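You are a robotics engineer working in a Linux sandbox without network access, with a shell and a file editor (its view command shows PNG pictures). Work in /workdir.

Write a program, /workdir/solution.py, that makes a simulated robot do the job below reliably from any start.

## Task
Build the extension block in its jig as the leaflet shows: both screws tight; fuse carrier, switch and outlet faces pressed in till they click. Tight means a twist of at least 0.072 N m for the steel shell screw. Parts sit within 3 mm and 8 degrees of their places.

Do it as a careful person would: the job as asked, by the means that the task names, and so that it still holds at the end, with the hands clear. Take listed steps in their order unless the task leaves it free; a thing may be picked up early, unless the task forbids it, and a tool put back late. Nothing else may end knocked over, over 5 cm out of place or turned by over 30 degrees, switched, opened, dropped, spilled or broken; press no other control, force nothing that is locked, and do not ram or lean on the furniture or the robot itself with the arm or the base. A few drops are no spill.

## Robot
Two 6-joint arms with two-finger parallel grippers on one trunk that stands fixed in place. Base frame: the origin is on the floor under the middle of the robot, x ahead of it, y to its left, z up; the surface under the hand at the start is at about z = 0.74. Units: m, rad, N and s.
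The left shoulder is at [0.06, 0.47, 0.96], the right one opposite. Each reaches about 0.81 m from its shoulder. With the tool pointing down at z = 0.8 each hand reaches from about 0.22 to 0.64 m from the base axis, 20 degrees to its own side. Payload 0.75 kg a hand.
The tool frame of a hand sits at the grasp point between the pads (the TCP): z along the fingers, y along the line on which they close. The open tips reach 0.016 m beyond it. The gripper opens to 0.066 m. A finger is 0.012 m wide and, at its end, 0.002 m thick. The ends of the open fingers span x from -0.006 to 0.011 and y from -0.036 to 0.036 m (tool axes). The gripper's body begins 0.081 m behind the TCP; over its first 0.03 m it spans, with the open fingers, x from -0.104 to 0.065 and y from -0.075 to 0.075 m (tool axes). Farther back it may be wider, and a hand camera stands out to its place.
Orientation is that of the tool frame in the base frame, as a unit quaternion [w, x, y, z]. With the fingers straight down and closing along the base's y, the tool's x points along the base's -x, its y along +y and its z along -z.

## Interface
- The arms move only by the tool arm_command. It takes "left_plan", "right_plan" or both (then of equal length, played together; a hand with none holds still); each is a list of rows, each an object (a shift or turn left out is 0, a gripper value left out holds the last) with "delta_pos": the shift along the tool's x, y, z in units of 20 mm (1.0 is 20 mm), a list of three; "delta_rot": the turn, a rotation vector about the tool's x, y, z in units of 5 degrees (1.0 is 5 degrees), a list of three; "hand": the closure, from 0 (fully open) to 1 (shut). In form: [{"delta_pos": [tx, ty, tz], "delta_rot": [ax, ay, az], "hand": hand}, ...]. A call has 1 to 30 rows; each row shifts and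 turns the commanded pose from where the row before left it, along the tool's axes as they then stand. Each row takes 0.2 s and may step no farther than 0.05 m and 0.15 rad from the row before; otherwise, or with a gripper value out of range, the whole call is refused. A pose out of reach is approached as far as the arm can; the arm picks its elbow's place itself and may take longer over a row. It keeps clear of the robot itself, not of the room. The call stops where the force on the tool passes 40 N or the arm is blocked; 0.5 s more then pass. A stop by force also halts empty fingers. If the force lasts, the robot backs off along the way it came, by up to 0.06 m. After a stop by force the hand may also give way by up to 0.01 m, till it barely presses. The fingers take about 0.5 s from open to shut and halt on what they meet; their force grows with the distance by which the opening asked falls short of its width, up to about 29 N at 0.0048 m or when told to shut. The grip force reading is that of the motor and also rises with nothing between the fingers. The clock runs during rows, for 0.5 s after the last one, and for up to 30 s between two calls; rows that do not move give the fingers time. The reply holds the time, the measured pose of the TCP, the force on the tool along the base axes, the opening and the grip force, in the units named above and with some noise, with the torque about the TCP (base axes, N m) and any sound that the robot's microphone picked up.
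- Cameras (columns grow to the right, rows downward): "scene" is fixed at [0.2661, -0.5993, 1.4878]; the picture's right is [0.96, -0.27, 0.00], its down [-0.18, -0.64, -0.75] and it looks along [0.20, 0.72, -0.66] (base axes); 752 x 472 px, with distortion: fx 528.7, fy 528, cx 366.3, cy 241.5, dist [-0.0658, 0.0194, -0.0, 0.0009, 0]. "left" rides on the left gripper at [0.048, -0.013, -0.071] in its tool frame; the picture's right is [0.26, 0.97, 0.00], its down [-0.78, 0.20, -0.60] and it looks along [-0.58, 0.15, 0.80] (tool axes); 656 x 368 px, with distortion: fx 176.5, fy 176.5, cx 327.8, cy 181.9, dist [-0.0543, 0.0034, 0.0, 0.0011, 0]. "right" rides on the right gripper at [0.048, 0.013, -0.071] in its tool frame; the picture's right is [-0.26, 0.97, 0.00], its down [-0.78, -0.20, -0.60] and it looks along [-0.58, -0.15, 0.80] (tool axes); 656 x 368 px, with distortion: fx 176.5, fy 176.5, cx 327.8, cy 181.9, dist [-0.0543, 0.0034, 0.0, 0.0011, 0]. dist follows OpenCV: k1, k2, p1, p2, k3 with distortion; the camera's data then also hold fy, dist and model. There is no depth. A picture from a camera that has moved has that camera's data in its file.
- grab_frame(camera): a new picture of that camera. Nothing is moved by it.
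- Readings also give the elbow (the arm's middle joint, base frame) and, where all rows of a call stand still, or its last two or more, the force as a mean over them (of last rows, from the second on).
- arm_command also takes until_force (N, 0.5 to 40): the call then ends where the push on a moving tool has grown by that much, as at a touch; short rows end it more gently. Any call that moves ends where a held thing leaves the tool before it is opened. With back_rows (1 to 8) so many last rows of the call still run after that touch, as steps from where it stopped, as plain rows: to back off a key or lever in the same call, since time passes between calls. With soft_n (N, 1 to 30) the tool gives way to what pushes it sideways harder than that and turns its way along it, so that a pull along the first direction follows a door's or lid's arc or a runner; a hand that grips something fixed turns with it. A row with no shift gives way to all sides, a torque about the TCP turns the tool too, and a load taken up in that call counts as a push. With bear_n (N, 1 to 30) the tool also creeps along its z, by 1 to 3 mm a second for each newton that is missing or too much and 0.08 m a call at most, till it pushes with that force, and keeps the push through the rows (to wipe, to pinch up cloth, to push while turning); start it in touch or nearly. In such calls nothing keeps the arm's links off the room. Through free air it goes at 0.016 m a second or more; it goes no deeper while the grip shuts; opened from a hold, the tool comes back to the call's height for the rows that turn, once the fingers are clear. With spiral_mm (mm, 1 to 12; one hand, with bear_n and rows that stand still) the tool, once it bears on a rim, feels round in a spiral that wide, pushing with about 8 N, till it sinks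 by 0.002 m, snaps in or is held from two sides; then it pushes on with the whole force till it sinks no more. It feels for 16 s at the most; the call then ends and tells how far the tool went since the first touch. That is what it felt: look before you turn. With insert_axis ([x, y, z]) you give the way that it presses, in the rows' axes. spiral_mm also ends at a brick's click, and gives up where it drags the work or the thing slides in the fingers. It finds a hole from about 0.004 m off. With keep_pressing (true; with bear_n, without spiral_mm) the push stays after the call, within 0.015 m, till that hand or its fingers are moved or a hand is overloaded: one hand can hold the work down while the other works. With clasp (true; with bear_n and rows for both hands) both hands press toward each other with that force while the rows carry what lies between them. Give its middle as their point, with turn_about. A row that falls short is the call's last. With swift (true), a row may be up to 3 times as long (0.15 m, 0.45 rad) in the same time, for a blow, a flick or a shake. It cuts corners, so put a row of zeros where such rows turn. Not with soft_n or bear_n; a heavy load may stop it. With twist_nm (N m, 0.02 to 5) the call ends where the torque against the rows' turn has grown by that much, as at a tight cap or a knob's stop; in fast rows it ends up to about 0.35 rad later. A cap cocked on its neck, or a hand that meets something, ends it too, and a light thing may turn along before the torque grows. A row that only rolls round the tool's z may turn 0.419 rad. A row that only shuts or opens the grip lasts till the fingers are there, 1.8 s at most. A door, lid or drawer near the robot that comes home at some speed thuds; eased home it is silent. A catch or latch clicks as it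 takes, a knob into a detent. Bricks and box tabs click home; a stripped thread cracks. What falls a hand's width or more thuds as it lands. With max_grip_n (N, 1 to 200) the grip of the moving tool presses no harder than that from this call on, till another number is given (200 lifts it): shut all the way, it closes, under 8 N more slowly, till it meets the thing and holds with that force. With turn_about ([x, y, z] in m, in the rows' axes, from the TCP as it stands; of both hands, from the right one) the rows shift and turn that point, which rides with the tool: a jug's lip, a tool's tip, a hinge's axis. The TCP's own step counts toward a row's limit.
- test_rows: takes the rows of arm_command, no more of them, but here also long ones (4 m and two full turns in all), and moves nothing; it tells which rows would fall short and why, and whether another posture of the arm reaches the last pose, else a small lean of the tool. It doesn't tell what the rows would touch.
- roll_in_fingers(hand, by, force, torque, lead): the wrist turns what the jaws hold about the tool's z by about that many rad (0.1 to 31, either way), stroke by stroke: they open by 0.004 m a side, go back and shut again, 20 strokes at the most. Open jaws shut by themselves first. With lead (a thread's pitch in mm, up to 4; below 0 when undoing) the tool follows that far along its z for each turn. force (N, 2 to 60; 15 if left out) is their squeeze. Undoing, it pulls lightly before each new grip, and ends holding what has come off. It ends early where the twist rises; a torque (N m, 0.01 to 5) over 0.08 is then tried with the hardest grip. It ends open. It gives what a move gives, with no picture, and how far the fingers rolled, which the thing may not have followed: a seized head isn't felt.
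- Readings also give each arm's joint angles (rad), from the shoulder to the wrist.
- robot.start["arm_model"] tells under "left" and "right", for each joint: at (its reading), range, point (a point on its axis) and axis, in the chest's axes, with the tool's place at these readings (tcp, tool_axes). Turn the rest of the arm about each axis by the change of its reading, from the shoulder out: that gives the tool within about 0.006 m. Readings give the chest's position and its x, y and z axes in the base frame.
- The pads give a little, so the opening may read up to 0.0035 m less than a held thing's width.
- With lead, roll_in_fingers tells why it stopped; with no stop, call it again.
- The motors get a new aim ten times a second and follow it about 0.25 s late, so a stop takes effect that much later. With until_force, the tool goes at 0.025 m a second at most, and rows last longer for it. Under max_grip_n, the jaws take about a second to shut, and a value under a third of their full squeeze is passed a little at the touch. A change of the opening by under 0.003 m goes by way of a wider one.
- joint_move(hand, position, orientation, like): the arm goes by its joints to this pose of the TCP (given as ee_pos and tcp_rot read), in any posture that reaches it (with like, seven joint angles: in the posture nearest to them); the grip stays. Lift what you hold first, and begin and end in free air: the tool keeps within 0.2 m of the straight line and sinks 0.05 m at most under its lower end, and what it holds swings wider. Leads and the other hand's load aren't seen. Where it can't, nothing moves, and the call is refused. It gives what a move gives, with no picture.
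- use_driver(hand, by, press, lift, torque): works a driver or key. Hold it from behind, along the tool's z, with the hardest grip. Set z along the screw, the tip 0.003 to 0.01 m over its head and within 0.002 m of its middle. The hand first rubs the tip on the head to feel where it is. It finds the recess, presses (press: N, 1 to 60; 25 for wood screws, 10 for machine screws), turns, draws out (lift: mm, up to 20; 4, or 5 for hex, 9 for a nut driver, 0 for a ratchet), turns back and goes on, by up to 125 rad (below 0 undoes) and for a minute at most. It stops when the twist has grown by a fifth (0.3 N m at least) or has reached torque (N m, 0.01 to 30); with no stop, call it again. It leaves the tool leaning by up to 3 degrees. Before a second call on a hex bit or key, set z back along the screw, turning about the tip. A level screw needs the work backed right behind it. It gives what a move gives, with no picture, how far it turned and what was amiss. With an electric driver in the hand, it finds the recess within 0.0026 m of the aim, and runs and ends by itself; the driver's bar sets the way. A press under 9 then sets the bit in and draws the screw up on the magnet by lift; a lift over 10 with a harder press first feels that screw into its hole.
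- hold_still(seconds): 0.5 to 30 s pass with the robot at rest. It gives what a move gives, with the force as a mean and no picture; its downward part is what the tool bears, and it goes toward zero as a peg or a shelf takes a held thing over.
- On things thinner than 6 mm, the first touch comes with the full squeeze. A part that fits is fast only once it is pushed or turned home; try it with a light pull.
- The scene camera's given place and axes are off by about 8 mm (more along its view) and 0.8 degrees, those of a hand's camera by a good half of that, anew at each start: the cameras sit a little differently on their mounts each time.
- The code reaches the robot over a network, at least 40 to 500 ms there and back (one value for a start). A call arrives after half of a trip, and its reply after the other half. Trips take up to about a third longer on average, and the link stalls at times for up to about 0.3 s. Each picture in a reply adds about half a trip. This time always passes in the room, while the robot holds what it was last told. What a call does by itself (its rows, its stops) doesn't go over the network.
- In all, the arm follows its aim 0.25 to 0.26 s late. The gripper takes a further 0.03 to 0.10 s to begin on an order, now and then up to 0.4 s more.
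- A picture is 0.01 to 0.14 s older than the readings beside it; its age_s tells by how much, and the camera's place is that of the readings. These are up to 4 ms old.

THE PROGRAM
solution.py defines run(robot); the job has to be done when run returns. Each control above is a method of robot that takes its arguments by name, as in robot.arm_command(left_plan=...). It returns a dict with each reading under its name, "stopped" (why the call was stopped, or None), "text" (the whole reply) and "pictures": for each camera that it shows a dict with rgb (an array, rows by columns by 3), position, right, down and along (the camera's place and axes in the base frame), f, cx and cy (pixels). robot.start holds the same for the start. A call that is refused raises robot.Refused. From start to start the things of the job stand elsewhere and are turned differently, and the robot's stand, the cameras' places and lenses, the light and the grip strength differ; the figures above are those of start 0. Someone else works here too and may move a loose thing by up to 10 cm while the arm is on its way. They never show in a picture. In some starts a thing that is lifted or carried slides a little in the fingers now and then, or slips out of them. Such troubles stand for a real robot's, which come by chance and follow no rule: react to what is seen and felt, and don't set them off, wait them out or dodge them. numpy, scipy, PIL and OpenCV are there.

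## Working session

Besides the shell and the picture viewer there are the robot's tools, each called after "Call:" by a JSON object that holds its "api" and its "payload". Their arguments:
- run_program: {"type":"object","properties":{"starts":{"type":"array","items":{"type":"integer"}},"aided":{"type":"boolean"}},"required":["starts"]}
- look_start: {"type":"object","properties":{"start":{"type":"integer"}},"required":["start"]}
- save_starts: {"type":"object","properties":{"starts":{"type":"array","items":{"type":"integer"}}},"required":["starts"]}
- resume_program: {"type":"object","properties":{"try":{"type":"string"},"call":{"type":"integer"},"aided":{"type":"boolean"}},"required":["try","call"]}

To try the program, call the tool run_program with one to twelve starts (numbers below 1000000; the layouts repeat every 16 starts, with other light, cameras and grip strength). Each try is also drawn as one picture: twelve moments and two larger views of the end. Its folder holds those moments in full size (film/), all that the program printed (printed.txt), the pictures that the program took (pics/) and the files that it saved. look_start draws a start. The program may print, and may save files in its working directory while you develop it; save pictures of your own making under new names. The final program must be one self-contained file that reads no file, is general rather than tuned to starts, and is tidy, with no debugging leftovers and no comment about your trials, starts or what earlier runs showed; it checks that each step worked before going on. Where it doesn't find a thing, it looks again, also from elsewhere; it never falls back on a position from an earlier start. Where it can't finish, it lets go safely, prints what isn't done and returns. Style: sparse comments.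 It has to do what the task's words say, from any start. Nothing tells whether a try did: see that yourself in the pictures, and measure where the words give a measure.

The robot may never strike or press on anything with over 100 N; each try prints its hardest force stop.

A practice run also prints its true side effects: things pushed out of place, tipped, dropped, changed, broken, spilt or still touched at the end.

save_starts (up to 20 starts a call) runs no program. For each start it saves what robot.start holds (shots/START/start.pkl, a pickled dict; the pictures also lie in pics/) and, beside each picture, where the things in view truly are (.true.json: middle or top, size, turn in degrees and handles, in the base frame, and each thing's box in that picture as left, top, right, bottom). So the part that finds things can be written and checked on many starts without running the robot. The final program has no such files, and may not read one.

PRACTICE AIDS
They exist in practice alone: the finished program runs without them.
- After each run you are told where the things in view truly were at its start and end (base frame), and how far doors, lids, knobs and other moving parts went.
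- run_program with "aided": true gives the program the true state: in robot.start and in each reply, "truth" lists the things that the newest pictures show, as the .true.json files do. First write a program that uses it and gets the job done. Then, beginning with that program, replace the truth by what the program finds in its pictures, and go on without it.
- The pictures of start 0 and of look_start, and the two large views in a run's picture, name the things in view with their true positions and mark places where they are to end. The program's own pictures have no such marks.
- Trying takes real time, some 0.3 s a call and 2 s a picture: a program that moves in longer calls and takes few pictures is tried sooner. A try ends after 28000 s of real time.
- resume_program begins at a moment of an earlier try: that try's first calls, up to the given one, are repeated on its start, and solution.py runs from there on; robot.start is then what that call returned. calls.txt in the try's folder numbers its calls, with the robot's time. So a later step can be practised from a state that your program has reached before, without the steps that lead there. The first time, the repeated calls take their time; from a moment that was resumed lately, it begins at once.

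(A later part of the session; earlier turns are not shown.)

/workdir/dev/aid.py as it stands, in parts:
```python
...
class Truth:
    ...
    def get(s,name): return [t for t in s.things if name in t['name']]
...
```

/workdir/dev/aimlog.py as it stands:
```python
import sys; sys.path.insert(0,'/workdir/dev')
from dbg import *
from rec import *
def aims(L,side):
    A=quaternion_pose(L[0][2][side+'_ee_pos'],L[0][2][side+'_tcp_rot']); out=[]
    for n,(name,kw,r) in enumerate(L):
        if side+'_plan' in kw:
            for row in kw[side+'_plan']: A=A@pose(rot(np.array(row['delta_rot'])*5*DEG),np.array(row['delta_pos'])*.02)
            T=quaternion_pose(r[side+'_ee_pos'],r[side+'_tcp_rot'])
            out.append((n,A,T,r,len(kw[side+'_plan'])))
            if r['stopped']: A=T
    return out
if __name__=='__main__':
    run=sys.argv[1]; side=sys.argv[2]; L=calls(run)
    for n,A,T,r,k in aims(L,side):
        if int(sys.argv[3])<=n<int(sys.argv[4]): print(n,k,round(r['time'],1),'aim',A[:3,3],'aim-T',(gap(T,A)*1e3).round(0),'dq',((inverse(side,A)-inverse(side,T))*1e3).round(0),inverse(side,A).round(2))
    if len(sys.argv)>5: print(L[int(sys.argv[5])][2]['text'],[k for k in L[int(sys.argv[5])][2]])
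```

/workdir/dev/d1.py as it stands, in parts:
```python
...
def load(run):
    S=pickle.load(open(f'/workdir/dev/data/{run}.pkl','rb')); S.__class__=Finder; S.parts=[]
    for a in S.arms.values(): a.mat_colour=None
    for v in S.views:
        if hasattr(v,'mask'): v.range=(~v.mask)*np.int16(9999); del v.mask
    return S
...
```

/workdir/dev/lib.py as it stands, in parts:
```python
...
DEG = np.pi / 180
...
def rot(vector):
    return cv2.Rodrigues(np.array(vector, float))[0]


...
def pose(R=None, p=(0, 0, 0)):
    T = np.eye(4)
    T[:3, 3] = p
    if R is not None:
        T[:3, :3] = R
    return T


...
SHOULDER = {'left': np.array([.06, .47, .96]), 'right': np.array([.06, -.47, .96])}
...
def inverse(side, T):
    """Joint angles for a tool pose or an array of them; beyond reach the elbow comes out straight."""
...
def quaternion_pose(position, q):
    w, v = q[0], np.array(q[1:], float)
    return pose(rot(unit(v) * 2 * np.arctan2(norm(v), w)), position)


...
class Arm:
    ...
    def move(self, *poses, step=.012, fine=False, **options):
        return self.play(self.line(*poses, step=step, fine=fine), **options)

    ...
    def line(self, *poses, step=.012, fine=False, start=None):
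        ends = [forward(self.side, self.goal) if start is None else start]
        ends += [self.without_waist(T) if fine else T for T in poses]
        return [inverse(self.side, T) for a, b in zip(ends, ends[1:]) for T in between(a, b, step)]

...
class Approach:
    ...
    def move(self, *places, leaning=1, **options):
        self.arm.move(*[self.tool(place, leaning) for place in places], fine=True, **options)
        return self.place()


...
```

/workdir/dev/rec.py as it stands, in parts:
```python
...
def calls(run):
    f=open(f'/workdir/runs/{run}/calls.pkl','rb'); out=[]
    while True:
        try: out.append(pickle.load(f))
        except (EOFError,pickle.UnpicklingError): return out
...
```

View /workdir/v/a.png

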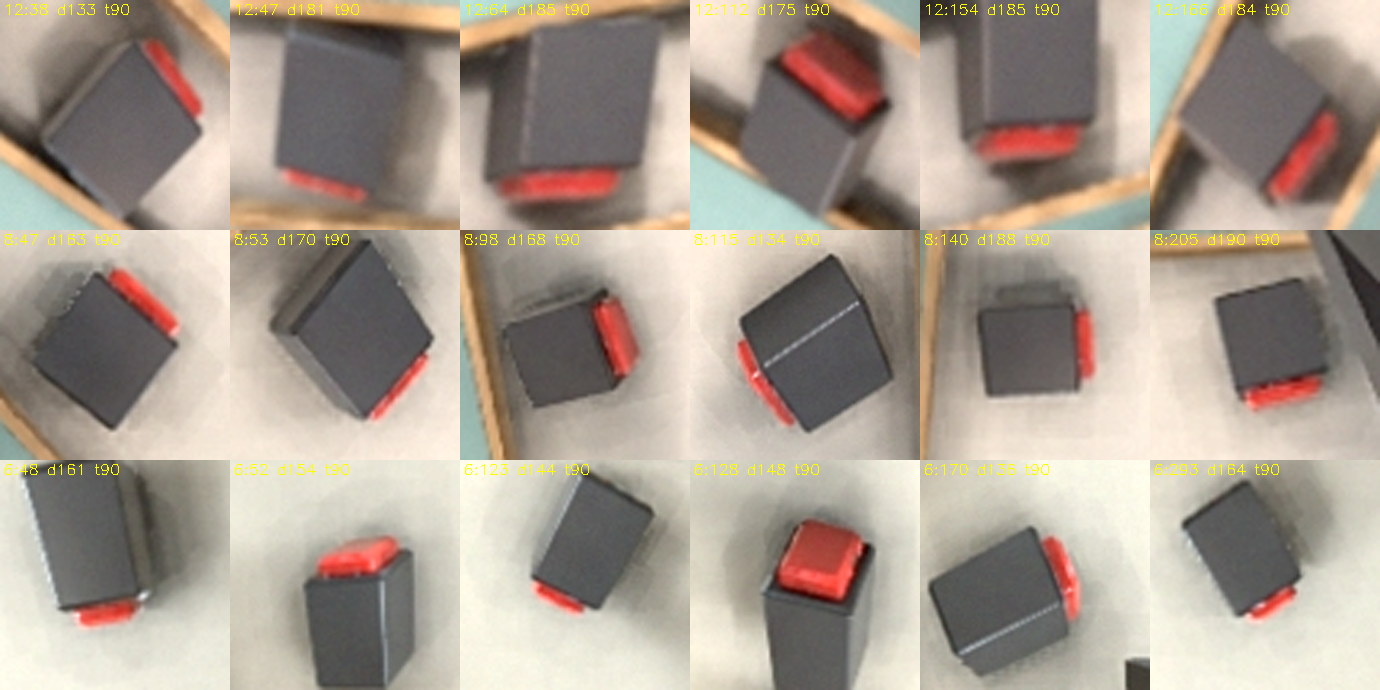

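```bash
cd /workdir/dev; grep -A12 "pick upper" ../runs/011_start15/log.txt | head -14 | cut -c1-200; grep -E "thud|heard" ../runs/011_start*/log.txt | cut -c1-150; python3 - <<'E'
from show import *
L=calls('011_start15'); last=None
for n,(name,kw,r) in enumerate(L):
    for t in r.get('truth') or []:
        if t['name']=='upper block shell' and (t['centre'],t['tilt'])!=last: last=t['centre'],t['tilt']; print(n,last,t['yaw'])
E
```

```text
[172 502s c114] pick upper shell left cost 2.74 0.13 tilt 14.71 q [-0.827  0.624  1.689  0.278  0.966 -2.286]
[174 507s c115]    look 0.61 293 [-0.5 -0.6  0.6  2.6  1.9  0.6]
[174 507s c115]   refit upper shell 1.18 0.76 0.52 [-0.8 -0.6  0.6  8.3 -1.9 -2.5] err [-0. -0.  0.] tilt 1/0 yaw -107/-107.0
[177 512s c115]   at [-0.   0.4 -0.4  5.2 -5.4  4.1]
[178 514s c115]   width 55.5 [ 1.3 -0.1 -0.4  2.9 -9.9  7.8]
[183 529s c115]    look 0.34 125 [ 0.6 -0.3 -0.   5.7  2.9 -1.1]
[183 529s c115]   held upper shell [0.72 0.67 0.3  0.16 0.37 0.27 0.12 0.09] [ 0.2 -0.1 -0.1 -3.7 -1.5  6.4] tilt 0.99 2
[186 533s c115] set down upper shell [-480. -210.  -12.] [ 1.2 -2.  -0.6 -3.9 -0.6  1.2] 1
[187 535s c115]    >> arm_command  heard: thud, thud
[188 537s c115]    err [ 38.   2. 740.] tilt 0/0 yaw 90/87.0
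[188 537s c116] pick outlet face left cost 0.11 0.0 tilt 0.13 q [-1.064  0.674  1.605  0.002  0.861  0.854]
[190 543s c116]    look 0.63 550 [ 1.5 -0.5  0.6 -0.5  5.8 -1.2]
[190 543s c116]   refit outlet face 1.22 0.57 0.85 [ 0.7  0.2 -0.1  0.6 -0.4 -5.2] err [ 1. -1. -0.] tilt 0/0 yaw 70/70.0
--
../runs/011_start15/log.txt:[187 535s c115]    >> arm_command  heard: thud, thud
0 ([0.389, 0.214, 0.759], 0) -107.0
178 ([0.39, 0.214, 0.759], 0) -107.0
179 ([0.388, 0.215, 0.788], 0) -106.0
180 ([0.419, 0.419, 0.858], 21) 155.0
181 ([0.337, 0.52, 0.784], 2) 90.0
182 ([0.336, 0.52, 0.766], 2) 90.0
183 ([0.337, 0.52, 0.766], 2) 90.0
184 ([0.339, 0.523, 0.761], 1) 90.0
185 ([0.34, 0.524, 0.753], 1) 91.0
186 ([0.339, 0.524, 0.747], 1) 90.0
187 ([0.303, 0.521, 0.007], 0) 87.0
```

View /workdir/runs/011_start15/film.png

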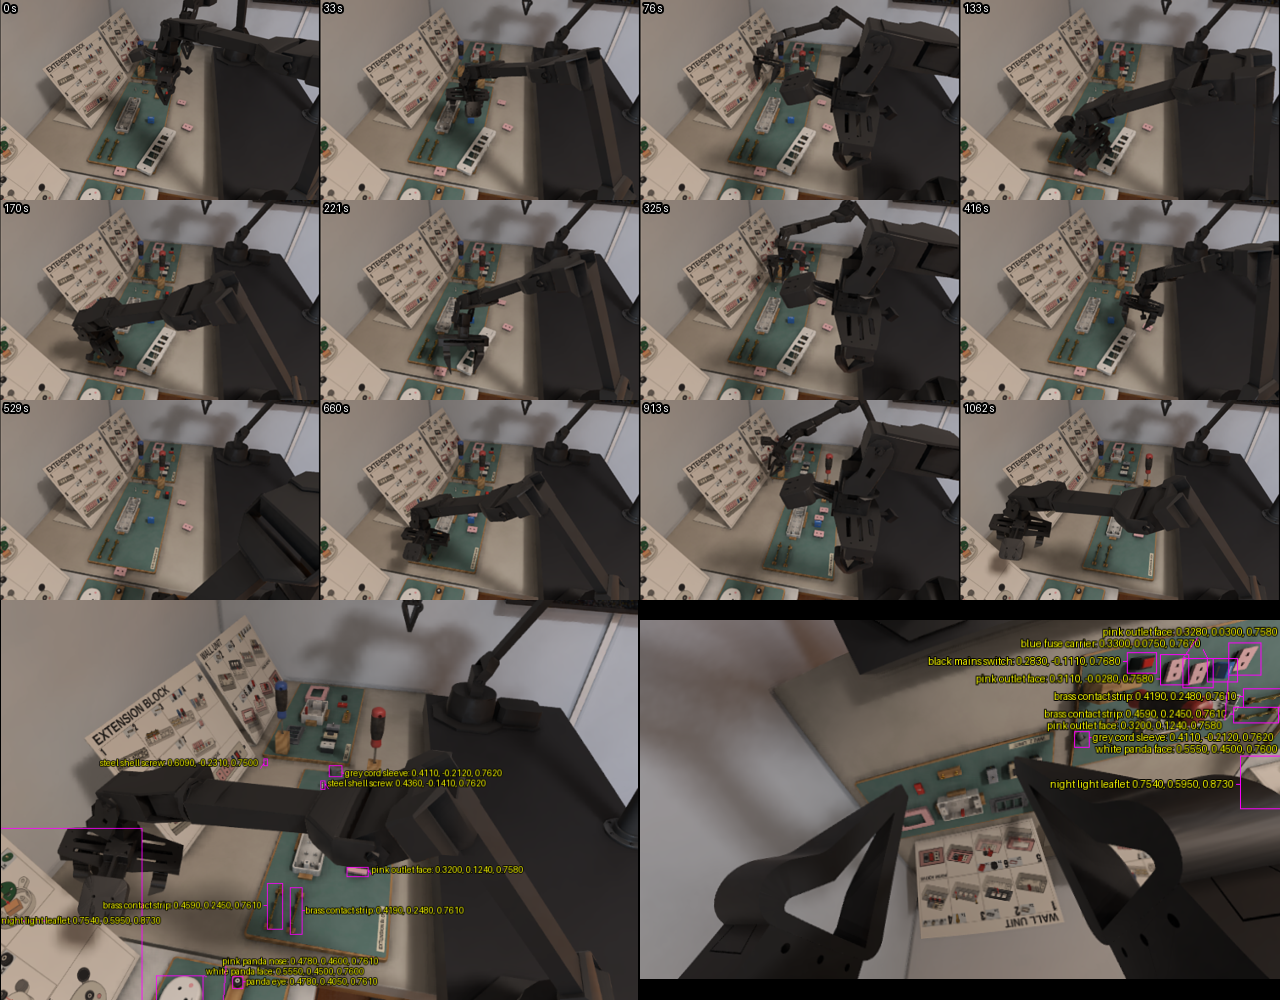

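```bash
cd /workdir/dev; cat > j1.py <<'E'
from aimlog import *
rows=[]
for run in ['011_start5','011_start6','011_start12','011_start15','011_start8']:
    L=calls(run)
    for side in SHOULDER:
        A=quaternion_pose(L[0][2][side+'_ee_pos'],L[0][2][side+'_tcp_rot']); path=[inverse(side,A)]; qprev=path[0]
        for n,(name,kw,r) in enumerate(L):
            if side+'_plan' not in kw: continue
            if 'out of reach' in r['text'] or r['stopped']: break
            k0=len(path)
            for row in kw[side+'_plan']: A=A@pose(rot(np.array(row['delta_rot'])*5*DEG),np.array(row['delta_pos'])*.02); path.append(inverse(side,A))
            T=quaternion_pose(r[side+'_ee_pos'],r[side+'_tcp_rot']); q=inverse(side,T)
            P=np.array(path[k0-1:])
            if T[2,3]>.80 and T[2,3]<.86 and len(P)<30: rows.append((run,side,n,P,qprev,q,np.array(r[side+'_joint angles'])))
            qprev=q
pickle.dump(rows,open('/tmp/j1.pkl','wb'))
import matplotlib; matplotlib.use('Agg')
E
python3 j1.py 2>&1 | tail -1; cat > j2.py <<'E'
from dbg import *
rows=pickle.load(open('/tmp/j1.pkl','rb')); print(len(rows))
W=np.full((2*330,3*460,3),255,np.uint8)
for j in range(6):
    ox,oy=j%3*460+230,j//3*330+165
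    for v in range(-40,41,10): cv2.line(W,(ox-220,oy-v*4),(ox+220,oy-v*4),(220,220,220) if v else (0,0,0),1); cv2.line(W,(ox+v*5,oy-160),(ox+v*5,oy+160),(220,220,220) if v else (0,0,0),1)
    cv2.putText(W,f'q{j}: x=move(mrad,grid 10) y=cmd-q',(ox-220,oy-150),0,.5,(0,0,0),1)
    for run,side,n,P,q0,q,ja in rows:
        d=(q[j]-q0[j])*1e3; mono=np.abs(np.diff(P[:,j])).sum()<1.5*abs(P[-1,j]-P[0,j])+.002
        if mono: cv2.circle(W,(int(ox+np.clip(d,-43+np.random.rand()*3,43-np.random.rand()*3)*5),int(oy-np.clip((P[-1,j]-q[j])*1e3,-40,40)*4)),1,(255,0,0) if side=='left' else (0,0,255),-1)
cv2.imwrite('/workdir/v/a.png',W)
E
python3 j2.py
```

```text
ModuleNotFoundError: No module named 'matplotlib'
799
```

View /workdir/v/a.png

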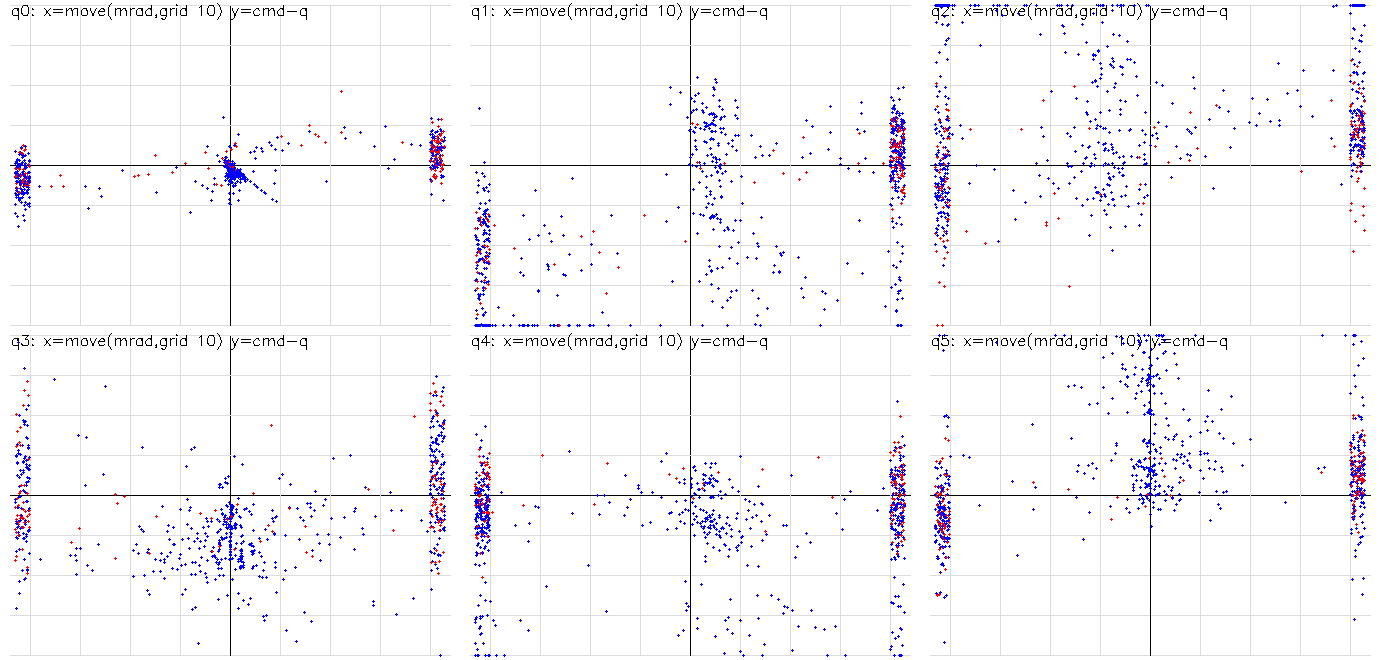

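```bash
cd /workdir; ls; ls src dev runs | head -150; wc -l src/*.py dev/exp5.py
```

```text
dev
pics
runs
shots
solution.py
src
src_old_010
start0
v
dev:
C25.pkl
S7_0.pkl
S7_11.pkl
S7_2.pkl
S7_3.pkl
S7_7.pkl
S7_9.pkl
S8_0.pkl
S8_11.pkl
S8_2.pkl
S8_3.pkl
S8_9.pkl
V1.pkl
V_005_start13.pkl
V_005_start14.pkl
V_005_start2.pkl
V_006_start9.pkl
__pycache__
a1.py
a2.py
a3.py
a4.py
a5.py
a6.py
a7.py
a8.py
a9.py
aid.py
aimlog.py
ba.py
build.py
c1.py
cam.py
crop.py
d1.py
d2.py
data
dbg.py
dry.py
exp1.py
exp2.py
exp3.py
exp4.py
exp5.py
f1.py
f2.py
f3.py
f4.py
fitlib.py
g1.py
g2.py
g3.py
h1.py
h2.py
h3.py
h4.py
h5.py
h6.py
j1.py
j2.py
k1.py
k2.py
k3.py
k4.py
k5.py
k6.py
k7.py
kin.py
lib.py
m1.py
m2.py
m3.py
m4.py
m5.py
m6.py
mkdata.py
models.py
mont.py
o1.txt
o2.txt
qlog.py
rec.py
s1.py
show.py
t1.py
t2.py
t3.py
t4.out
t4.py

runs:
002_start1
003_start0
004_start14
004_start9
005_start13
005_start14
005_start2
006_start0
006_start14
006_start2
006_start9
007_start0
007_start11
007_start2
007_start3
007_start7
007_start9
008_start0
008_start1
008_start10
008_start11
008_start2
008_start3
008_start5
008_start9
009_start1
009_start10
009_start3
009_start5
010_start14
010_start2
010_start4
010_start5
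011_start12
011_start13
011_start15
011_start2
011_start5
011_start6
011_start8

src:
00_geometry.py
10_shapes.py
15_parts.py
20_vision.py
30_room.py
40_arm.py
50_survey.py
55_finding.py
60_handling.py
70_board.py
80_assembly.py
  145 src/00_geometry.py
  147 src/10_shapes.py
   93 src/15_parts.py
  186 src/20_vision.py
   73 src/30_room.py
  221 src/40_arm.py
  192 src/50_survey.py
  317 src/55_finding.py
  243 src/60_handling.py
  113 src/70_board.py
   68 src/80_assembly.py
   86 dev/exp5.py
 1884 total
```

```bash
cd /workdir; cat src/00_geometry.py src/10_shapes.py src/15_parts.py
```

```text
"""Builds the extension block: finds the parts, pulls the jig within reach, assembles, pushes the jig back."""
import copy
import functools
import itertools
import re
from types import SimpleNamespace as Record

import cv2
import numpy as np
from scipy.spatial import ConvexHull
from scipy.spatial.transform import Rotation

MM = 1e-3
DEG = np.pi / 180
X, Y, Z = np.eye(3)
RANDOM = np.random.default_rng(0)


# ---------------------------------------------------------------- geometry

def rot(vector):
    return cv2.Rodrigues(np.array(vector, float))[0]


def rotvec(R):
    return cv2.Rodrigues(np.ascontiguousarray(R[:3, :3]))[0].ravel()


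def pose(R=None, p=(0, 0, 0)):
    T = np.eye(4)
    T[:3, 3] = p
    if R is not None:
        T[:3, :3] = R
    return T


def at(x=0, y=0, z=0, yaw=0):
    return pose(rot(Z * yaw), np.array([x, y, z]) * MM)


def inv(T):
    return pose(T[:3, :3].T, -T[:3, :3].T @ T[:3, 3])


def apply(T, points):
    return np.asarray(points) @ T[:3, :3].T + T[:3, 3]


def shifted(T, shift):
    return pose(T[:3, :3], T[:3, 3] + shift)


def nudged(T, step, pivot=None):
    """T shifted by step[:3] and turned by step[3:] about the pivot, all in the outer frame's axes."""
    R = rot(step[3:])
    pivot = T[:3, 3] if pivot is None else pivot
    return pose(R @ T[:3, :3], pivot + R @ (T[:3, 3] - pivot) + step[:3])


def gap(A, B):
    """The step that takes A to B."""
    return np.r_[B[:3, 3] - A[:3, 3], rotvec(B[:3, :3] @ A[:3, :3].T)]


def norm(v):
    return np.sqrt(np.einsum('...k,...k', v, v))


def unit(v):
    return v / (norm(v)[..., None] + 1e-12)


def wrap(angle):
    return (angle + np.pi) % (2 * np.pi) - np.pi


def yaw_of(T):
    return np.arctan2(T[1, 0], T[0, 0])


def level(angle):
    return np.array([np.cos(angle), np.sin(angle), 0])


def downward(yaw, pitch=0, lean=0):
    """Tool axes with the camera's side toward yaw; a positive pitch lowers the camera's side."""
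    return rot(Z * yaw) @ np.diag([1., -1, -1]) @ rot(X * lean) @ rot(-Y * pitch)


# ---------------------------------------------------------------- arm kinematics

SHOULDER = {'left': np.array([.06, .47, .96]), 'right': np.array([.06, -.47, .96])}
UPPER_ARM, FOREARM, HAND = np.array([.06, 0, .3]), .3, .19975
LOWEST = np.array([-2.9, -1.7, .5, -2.9, .3, -2.95])
HIGHEST = np.array([2.9, 1.18, 2.9, 2.9, 2.12, 2.95])


def chain(side, q):
    """Tool pose, elbow, wrist and joint axes."""
    waist = rot(Z * q[0])
    elbow = SHOULDER[side] + waist @ rot(Y * q[1]) @ UPPER_ARM
    forearm = waist @ rot(Y * (q[1] + q[2])) @ rot(Z * q[3])
    wrist = elbow + FOREARM * forearm[:, 2]
    R = forearm @ rot(Y * q[4]) @ rot(Z * q[5])
    axes = np.array([Z, waist[:, 1], waist[:, 1], forearm[:, 2], forearm[:, 1], R[:, 2]])
    return pose(R, wrist + HAND * R[:, 2]), elbow, wrist, axes


def forward(side, q):
    return chain(side, q)[0]


def jacobian(side, q, point):
    _, elbow, wrist, axes = chain(side, q)
    origins = np.array([SHOULDER[side], SHOULDER[side], elbow, wrist, wrist, wrist])
    return np.c_[np.cross(axes, point - origins), axes].T


def inverse(side, T):
    """Joint angles for a tool pose or an array of them; beyond reach the elbow comes out straight."""
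    w = T[..., :3, 3] - HAND * T[..., :3, 2] - SHOULDER[side]
    length, crank = norm(UPPER_ARM), np.arctan2(UPPER_ARM[0], UPPER_ARM[2])
    bend = np.arccos(np.clip((norm(w) ** 2 - length ** 2 - FOREARM ** 2) / (2 * length * FOREARM), -1, 1))
    waist = np.arctan2(w[..., 1], w[..., 0])
    lift = (np.arctan2(norm(w[..., :2]), w[..., 2]) - crank
            - np.arctan2(FOREARM * np.sin(bend), length + FOREARM * np.cos(bend)))
    c, s, C, S = np.cos(waist), np.sin(waist), np.cos(lift + bend + crank), np.sin(lift + bend + crank)
    M = np.stack([c * C, s * C, -S, -s, c, 0 * c, c * S, s * S, C], -1).reshape(*w.shape, 3) @ T[..., :3, :3]
    return np.stack([waist, lift, bend + crank, np.arctan2(M[..., 1, 2], M[..., 0, 2]),
                     np.arccos(np.clip(M[..., 2, 2], -1, 1)), np.arctan2(M[..., 2, 1], -M[..., 2, 0])], -1)


def allowed(q):
    return ((q > LOWEST) & (q < HIGHEST)).all(-1)


def awkwardness(side, T):
    """The cost of working at each tool pose: near the ends of the joints' ranges or with the hand aslant."""
    q = inverse(side, T)
    bend, wrist, roll, slant = q[..., 2], q[..., 4], np.abs(q[..., 5]), 1 + T[..., 2, 2]
    excess = [3 * (.85 - bend), 4 * (bend - 2.1), 4 * (.65 - wrist), 2 * (roll - 2.5)]
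    possible = allowed(q) & (bend > .62) & (wrist > .4) & (roll < 2.8) & (slant < .5)
    return np.where(possible, np.maximum(excess, 0).sum(0) + 4 * slant, np.inf)


# ---------------------------------------------------------------- shapes (mm)

def box(x, y, width, depth, bottom, top):
    return np.array(list(itertools.product((x - width / 2, x + width / 2), (y - depth / 2, y + depth / 2),
                                           (bottom, top))), float)


def slab(width, depth, radius, bottom, top):
    arc = np.linspace(0, np.pi / 2, 4)
    return np.array([[i * (width / 2 - radius + radius * np.cos(a)), j * (depth / 2 - radius + radius * np.sin(a)), z]
                     for i in (-1, 1) for j in (-1, 1) for a in arc for z in (bottom, top)])


def lathe(*profile, x=0, sides=12):
    angles = np.arange(sides) * 2 * np.pi / sides
    return np.array([[x + r * np.cos(a), r * np.sin(a), z] for a in angles for r, z in profile])


def walls(x, width, depth, thick, bottom, top):
    return ([box(x + s * (width + thick) / 2, 0, thick, depth + 2 * thick, bottom, top) for s in (-1, 1)]
            + [box(x, s * (depth + thick) / 2, width, thick, bottom, top) for s in (-1, 1)])


def outline(x, y, width, depth, z):
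    corners = box(x, y, width, depth, z, z)[[0, 2, 6, 4]]
    return [(corners[k - 1], corners[k]) for k in range(4)]


def fill(x, y, z, step):
    """Points over the surface of a box given by its three ranges."""
    axes = [np.linspace(a, b, 1 + int(np.ceil((b - a) / step))) for a, b in (x, y, z)]
    points = np.array(list(itertools.product(*axes)))
    return points[((points == points.min(0)) | (points == points.max(0))).any(1)]


class Shape:
    """The first convex solid less the cuts, plus the other solids; marks are lines drawn on it."""

    def __init__(self, solids, cuts=(), marks=(), step=1.5, channel='colour', polar=False):
        self.solids, self.cuts, self.channel, self.polar = solids, len(cuts), channel, polar
        self.corners = np.vstack(solids) * MM
        planes, self.first, lines = [], [], []
        for k, points in enumerate([solids[0], *cuts, *solids[1:]]):
            hull = ConvexHull(points * MM)
            eq = hull.equations
            self.first.append(len(planes))
            planes += list(eq[np.unique(np.round(eq, 6) + 0., axis=0, return_index=True)[1]])
            for i, neighbours in enumerate(hull.neighbors):
                for corner, j in enumerate(neighbours):
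                    if j > i and eq[i, :3] @ eq[j, :3] < .9999:
                        lines.append((*hull.points[np.delete(hull.simplices[i], corner)], k))
        lines += [(a * MM, b * MM, -1) for a, b in marks]
        self.planes = np.array(planes)
        self.owner = np.repeat(np.arange(len(self.first)), np.diff(self.first + [len(planes)]))
        samples = []
        for a, b, k in lines:
            n = int(np.clip(norm(b - a) / (step * MM), 1, 100))
            samples += [np.r_[a + (b - a) * (i + .5) / n, (b - a) / n, k] for i in range(n)]
        samples = np.array(samples)
        self.points, self.spans, self.is_mark = samples[:, :3], samples[:, 3:6], samples[:, 6] < 0

    def holds(self, points):
        within = np.maximum.reduceat(points @ self.planes[:, :3].T + self.planes[:, 3], self.first, axis=1) < 0
        return within[:, 0] & ~within[:, 1:self.cuts + 1].any(1) | within[:, self.cuts + 1:].any(1)

    def cast(self, origin, rays):
        """Distance (9 where nothing is hit), surface normal and solid along each ray."""
        slope = (rays @ self.planes[:, :3].T).astype(np.float32)
        slope[slope == 0] = 1e-12
        t = -(self.planes[:, :3] @ origin + self.planes[:, 3]).astype(np.float32) / slope
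        enter = np.maximum.reduceat(np.where(slope < 0, t, -9), self.first, axis=1)
        leave = np.minimum.reduceat(np.where(slope > 0, t, 9), self.first, axis=1)
        n, row = self.cuts + 1, np.arange(len(rays))
        through = np.zeros(len(rays), int)
        for _ in range(min(self.cuts, 3)):
            exits = np.where((enter[:, 1:n] < enter[:, :1] + 2e-6) & (leave[:, 1:n] > enter[:, :1]), leave[:, 1:n], -9)
            cut = exits.argmax(1)
            inside = exits[row, cut] > 0
            enter[inside, 0], through[inside] = exits[row, cut][inside], cut[inside] + 1
        enter[(enter > leave - 2e-6) | (enter < 0)] = 9
        enter[:, 1:n] = 9
        solid = enter.argmin(1)
        depth = enter[row, solid]
        solid = np.where(solid == 0, through, solid)
        face = np.where(self.owner == solid[:, None], np.abs(t - depth[:, None]), 99).argmin(1)
        normal = self.planes[face, :3] * np.where((solid > 0) & (solid < n), -1, 1)[:, None]
        return depth, normal, np.where(depth < 9, solid, -1)

    def edges(self, T, view):
        """The edge samples that the view shows; each one's side vector points to the farther surface."""
        i = np.flatnonzero(view.sees(apply(T, self.points)))
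        origin = apply(inv(T), view.T[:3, 3])
        distance = norm(self.points[i] - origin)
        ray = unit(self.points[i] - origin)
        side = np.cross(ray, unit(self.spans[i]))
        across, side = norm(side), unit(side)
        a, b = (self.cast(origin, ray + s * side * 4e-5 / distance[:, None]) for s in (1, -1))
        swap = a[0] < b[0]
        jump = np.abs(a[0] - b[0]) > 8e-4
        keep = ((np.abs(np.minimum(a[0], b[0]) - distance) < 6e-4) & (across > .15)
                & (jump | ((a[1] * b[1]).sum(1) < .8) | self.is_mark[i]))
        outer = np.maximum(a[0], b[0]) > 8
        far_up = (np.where(swap, b[1][:, 2], a[1][:, 2]) > .9) & ~outer
        near_up = np.where(swap, a[1][:, 2], b[1][:, 2]) > .9
        shade = np.where(near_up & (~far_up | jump), -1, np.where(far_up & ~near_up & ~jump, 1, 0))
        return Record(points=self.points[i][keep], spans=self.spans[i][keep], outer=outer[keep], shade=shade[keep],
                      side=(side * np.where(swap, -1, 1)[:, None])[keep], mark=self.is_mark[i][keep])


# The jig's frame: origin under the middle of the lower shell, x toward the cord, y away from the robot.
FLOOR, RIM, LID = 2.6, 16, 30
SCREW_X, FACE_X, FUSE_X, SWITCH_X, SLEEVE_X, STRIP_X, STRIP_Y = (-100, 79), (-71, -37, -3), 28, 56, 97, -37, 9.5
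MAT, BOARD = (0, -45, 526, 240), (0, -45, 536, 250)
BOARD_THICKNESS = 12
BENCH_FRONT = -.28
STOPS = [box(s * 115.5, 0, 10, 28, 0, 6) for s in (-1, 1)] + [box(0, s * 33.5, 100, 10, 0, 6) for s in (-1, 1)]
FIXTURES = ([box(187, -33, 30, 26, 0, 6), box(172, -100, 56, 22, 0, 12), box(237, -107, 30, 30, 0, 58)]
            + [box(-205 + x, y, 10, 16, 0, 6) for x in (-40, 40) for y in (0, 40)])
LOWER_SOLIDS = ([slab(220, 56, 6, 0, RIM)]
                + [wall for x in SCREW_X for wall in walls(x, 4.8, 4.8, 2.6, FLOOR, 26.6)]
                + walls(FUSE_X, 12.5, 28.5, 2.7, FLOOR, 9.7) + walls(SWITCH_X, 20.5, 26.5, 2.7, FLOOR, 9.7)
                + walls(SLEEVE_X, 14.5, 18.6, 2.6, FLOOR, 7.1)
                + [box(STRIP_X + x, a * STRIP_Y + b * 2.5, 4.7, 2.4, FLOOR, 9.2) for x in (-44, -16, 16, 44)
                   for a in (-1, 1) for b in (-1, 1)]
                + [box(STRIP_X + b * 49.7, a * STRIP_Y, 2.4, 6, FLOOR, 9.2) for a in (-1, 1) for b in (-1, 1)]
                + [box(a * 94, b * 23.3, 8, 2.4, FLOOR, 20) for a in (-1, 1) for b in (-1, 1)])
LOWER_CUTS = [slab(214, 50, 3, FLOOR, RIM), box(108.5, 0, 3, 13, 12, RIM)]
UPPER_CUTS = ([slab(214, 50, 3, 0, 11.4), box(FUSE_X, 0, 13.4, 29.4, 11, 14), box(SWITCH_X, 0, 21.4, 27.6, 11, 14)]
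              + [box(x, 0, 26, 34, 11, 14) for x in FACE_X] + [lathe((2.5, 11), (2.5, 14), x=x) for x in SCREW_X])
LOWER = Shape(LOWER_SOLIDS, LOWER_CUTS, step=2.5, polar=True)
CLOSED = Shape([slab(220, 56, 6, 0, RIM + 13.8)], [cut + RIM * Z for cut in UPPER_CUTS], step=2)
MAT_SHAPE = Shape([box(*MAT, -.01, 0)], step=5, channel='green', polar=True)

# A finger in the tool's axes, from its pad's plane outward; the lines are its outline as the hand's camera sees it.
FINGER = [np.array([[-1.3, 0, 16], [8, 0, 16], [8.3, 2.4, 16], [-1.3, 2.4, 16], [-29, 7.7, -60], [24, 7.7, -60],
                    [19, 25, -35], [-19, 25, -35], [24, 26, -60], [-29, 26, -60]]),
          np.array([[x, y, z] for y in (7, 26) for x, z in ((18, -38), (27, -46), (28, -56), (22, -85),
                                                            (-24, -85), (-24, -45))])]
PAD_X = 3.4
FINGER_LINES = [((-3.7, .7, 9.4), (-24, 6.4, -46.7), 14, 1), ((1.5, 0, 16), (5.2, 0, 16), 3, -1),
                ((9.4, 4.9, 10.5), (17, 21.7, -27.7), 12, -1)]


def on_finger(points, sign, width):
    return np.asarray(points, float) * [1, sign, 1] + [0, sign * width / MM / 2, 0]


def along_x(points, z):
    return points[:, [2, 1, 0]] + [0, 0, z]


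def ring(y, radius, z):
    points = lathe((radius, z), sides=10) + [0, y, 0]
    return list(zip(points, np.roll(points, 1, 0)))


class Kind:
    """A sort of part. Its frame has the origin under its middle and the jig's axes when it is in place.

    holds: (point, closing axis, width); the first is the one to assemble with.
    bites: how far the fingertips may reach past that point.
    depth: how far the part sinks into its seat; catch: how much of that is left when it meets its snap or thread.
    foot: half the length and width of its underside; lean: its tilt about x and y while it seeks its seat.
    patch: a box on the part and its colours, which tell its top from its bottom.
    """

    def __init__(self, name, colours, shape, seats, holds, bites, depth, foot, lean, catch=0, twins=2, patch=None,
                 holes=()):
        self.name, self.colours, self.shape, self.seats, self.patch = name, colours, shape, seats, patch
        self.depth, self.catch = depth * MM, catch * MM
        self.foot, self.lean = np.r_[foot, 0] * MM, np.r_[lean, 0] * DEG
        self.low, self.high = shape.corners.min(0), shape.corners.max(0)
        self.middle, self.size = (self.low + self.high) / 2, norm(self.high - self.low)
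        self.skin = fill(*zip(self.low, self.high), .012)
        inner = RANDOM.uniform(self.low, self.high, (600, 3))
        self.inner = inner[shape.holds(inner)][:70] - self.middle
        margin = .003 + .02 * self.size
        self.outer = fill(*zip(self.low - margin, self.high + margin), margin + .1 * self.size) - self.middle
        self.outer = np.vstack([self.outer] + [np.array(hole) * MM - self.middle for hole in holes])
        self.twins = [at(yaw=2 * np.pi * k / twins) for k in range(twins)]
        self.grips = []
        for (point, axis, width), angle, flip, bite, twin in itertools.product(
                holds, np.arange(-180, 180, 7.5) * DEG, (0, np.pi), bites, self.twins[:max(1, twins // 2)]):
            R = rot(axis * angle) @ downward(flip + np.pi / 2 * axis[0])
            self.grips.append(Record(T=twin @ pose(R, (point + R @ [-PAD_X, 0, bite - 16]) * MM), width=width * MM,
                                     cost=.12 * (bites[0] - bite), seating=axis is holds[0][1] and R[2, 2] < -.6))


STRIP = Kind('contact strip', ['brass'],
             Shape([box(0, 0, 96, 2.1, 0, 12.6)] + [box(x, 0, 8, 4, 11.6, 18.6) for x in (-34, 0, 34)]),
             [at(STRIP_X, y, FLOOR) for y in (STRIP_Y, -STRIP_Y)], [((0, 0, 14), Y, 4)], (6, 3, 0),
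             depth=6.6, foot=(46, 0), lean=(0, 1.5))
SWITCH = Kind('switch', ['black', 'red'], Shape([box(0, 0, 19.6, 25.6, .2, 27.6), box(0, 0, 14.8, 20.3, 27.6, 31.5)]),
              [at(SWITCH_X, 0, FLOOR)], [((0, 0, 19), Y, 26), ((0, 0, 19), X, 20)], (8, 5, 2, -1),
              depth=7, foot=(10, 13), lean=(3, 3), catch=4.4, patch=(box(0, 0, 16, 22, 28, 33), ['red']))
FUSE = Kind('fuse carrier', ['blue'], Shape([box(0, 0, 11.7, 27.6, .2, 29.8)], marks=outline(0, 0, 2.4, 16.5, 29.8)),
            [at(FUSE_X, 0, FLOOR)], [((0, 0, 20), Y, 28), ((0, 0, 20), X, 12)], (9, 5, 2, -1),
            depth=7, foot=(6, 14), lean=(2.5, 4), catch=4.4,
            patch=(box(0, 0, 14, 19, 11, 13), ['brass', 'wood', 'bench', 'grey', 'white', 'black']))
SLEEVE = Kind('cord sleeve', ['grey'],
              Shape([box(0, 0, 13.8, 17.5, .2, 19.6), along_x(lathe((6.7, 7), (4.1, 24.1)), 11.7)]),
              [at(SLEEVE_X, 0, FLOOR)], [((0, 0, 13), Y, 18), ((8.5, 0, 11.7), X, 31)], (6, 3, 0, -2),
              depth=4.4, foot=(7, 9), lean=(3, 3), twins=1)
UPPER = Kind('upper shell', ['white'], Shape([slab(220, 56, 6, 0, 13.8)], UPPER_CUTS, step=2),
             [at(0, 0, RIM)], [((x, 0, 8), Y, 56) for x in (3, -22, 28)], (5, 2),
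             depth=4.5, foot=(0, 25), lean=(1.5, 0), twins=1,
             holes=[(x + a, b, 12) for x in FACE_X + (SWITCH_X,) for a in (-5, 0, 5) for b in (-8, -3, 3, 8)])
SCREW = Kind('screw', ['steel'], Shape([lathe((4.5, 16.2), (4.5, 19.4)), lathe((2.1, 0), (2.1, 16.2))], step=1),
             [at(x, 0, LID - 16) for x in SCREW_X], [((0, 0, 18), Y, 9)], (4, 2),
             depth=16, foot=(0, 2), lean=(4, 0), catch=8, twins=12)
FACE = Kind('outlet face', ['pink'], Shape([slab(31, 38.8, 3, 6.8, 11.8), box(0, 0, 25, 33, 0, 6.8)],
                                           marks=ring(9.5, 2.4, 11.8) + ring(-9.5, 2.4, 11.8)),
            [at(x, 0, LID - 7) for x in FACE_X], [((0, 0, 9.5), Y, 39), ((0, 0, 9.5), X, 31)], (4, 1.5),
            depth=7, foot=(12.5, 16.5), lean=(2.5, 2.5), catch=4)
KINDS = STRIP, SWITCH, FUSE, SLEEVE, UPPER, SCREW, FACE


class Part:
    """T is its pose; grip is the pose of the tool that holds it, in the part's frame."""

    def __init__(self, kind, T):
        self.kind, self.seat, self.grip = kind, None, None
        self.place(T)

    def place(self, T):
        self.T = T
        if self.kind is SCREW and abs(T[2, 2]) < .9:
            self.T = T @ at(yaw=np.arctan2(T[2, 1], T[2, 0]))

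    @property
    def centre(self):
        return apply(self.T, self.kind.middle)

    def block(self):
        return around(self.T, self.kind.shape.corners / MM, 'part')

    def solids(self):
        return [apply(self.T, solid * MM) for solid in self.kind.shape.solids]
```

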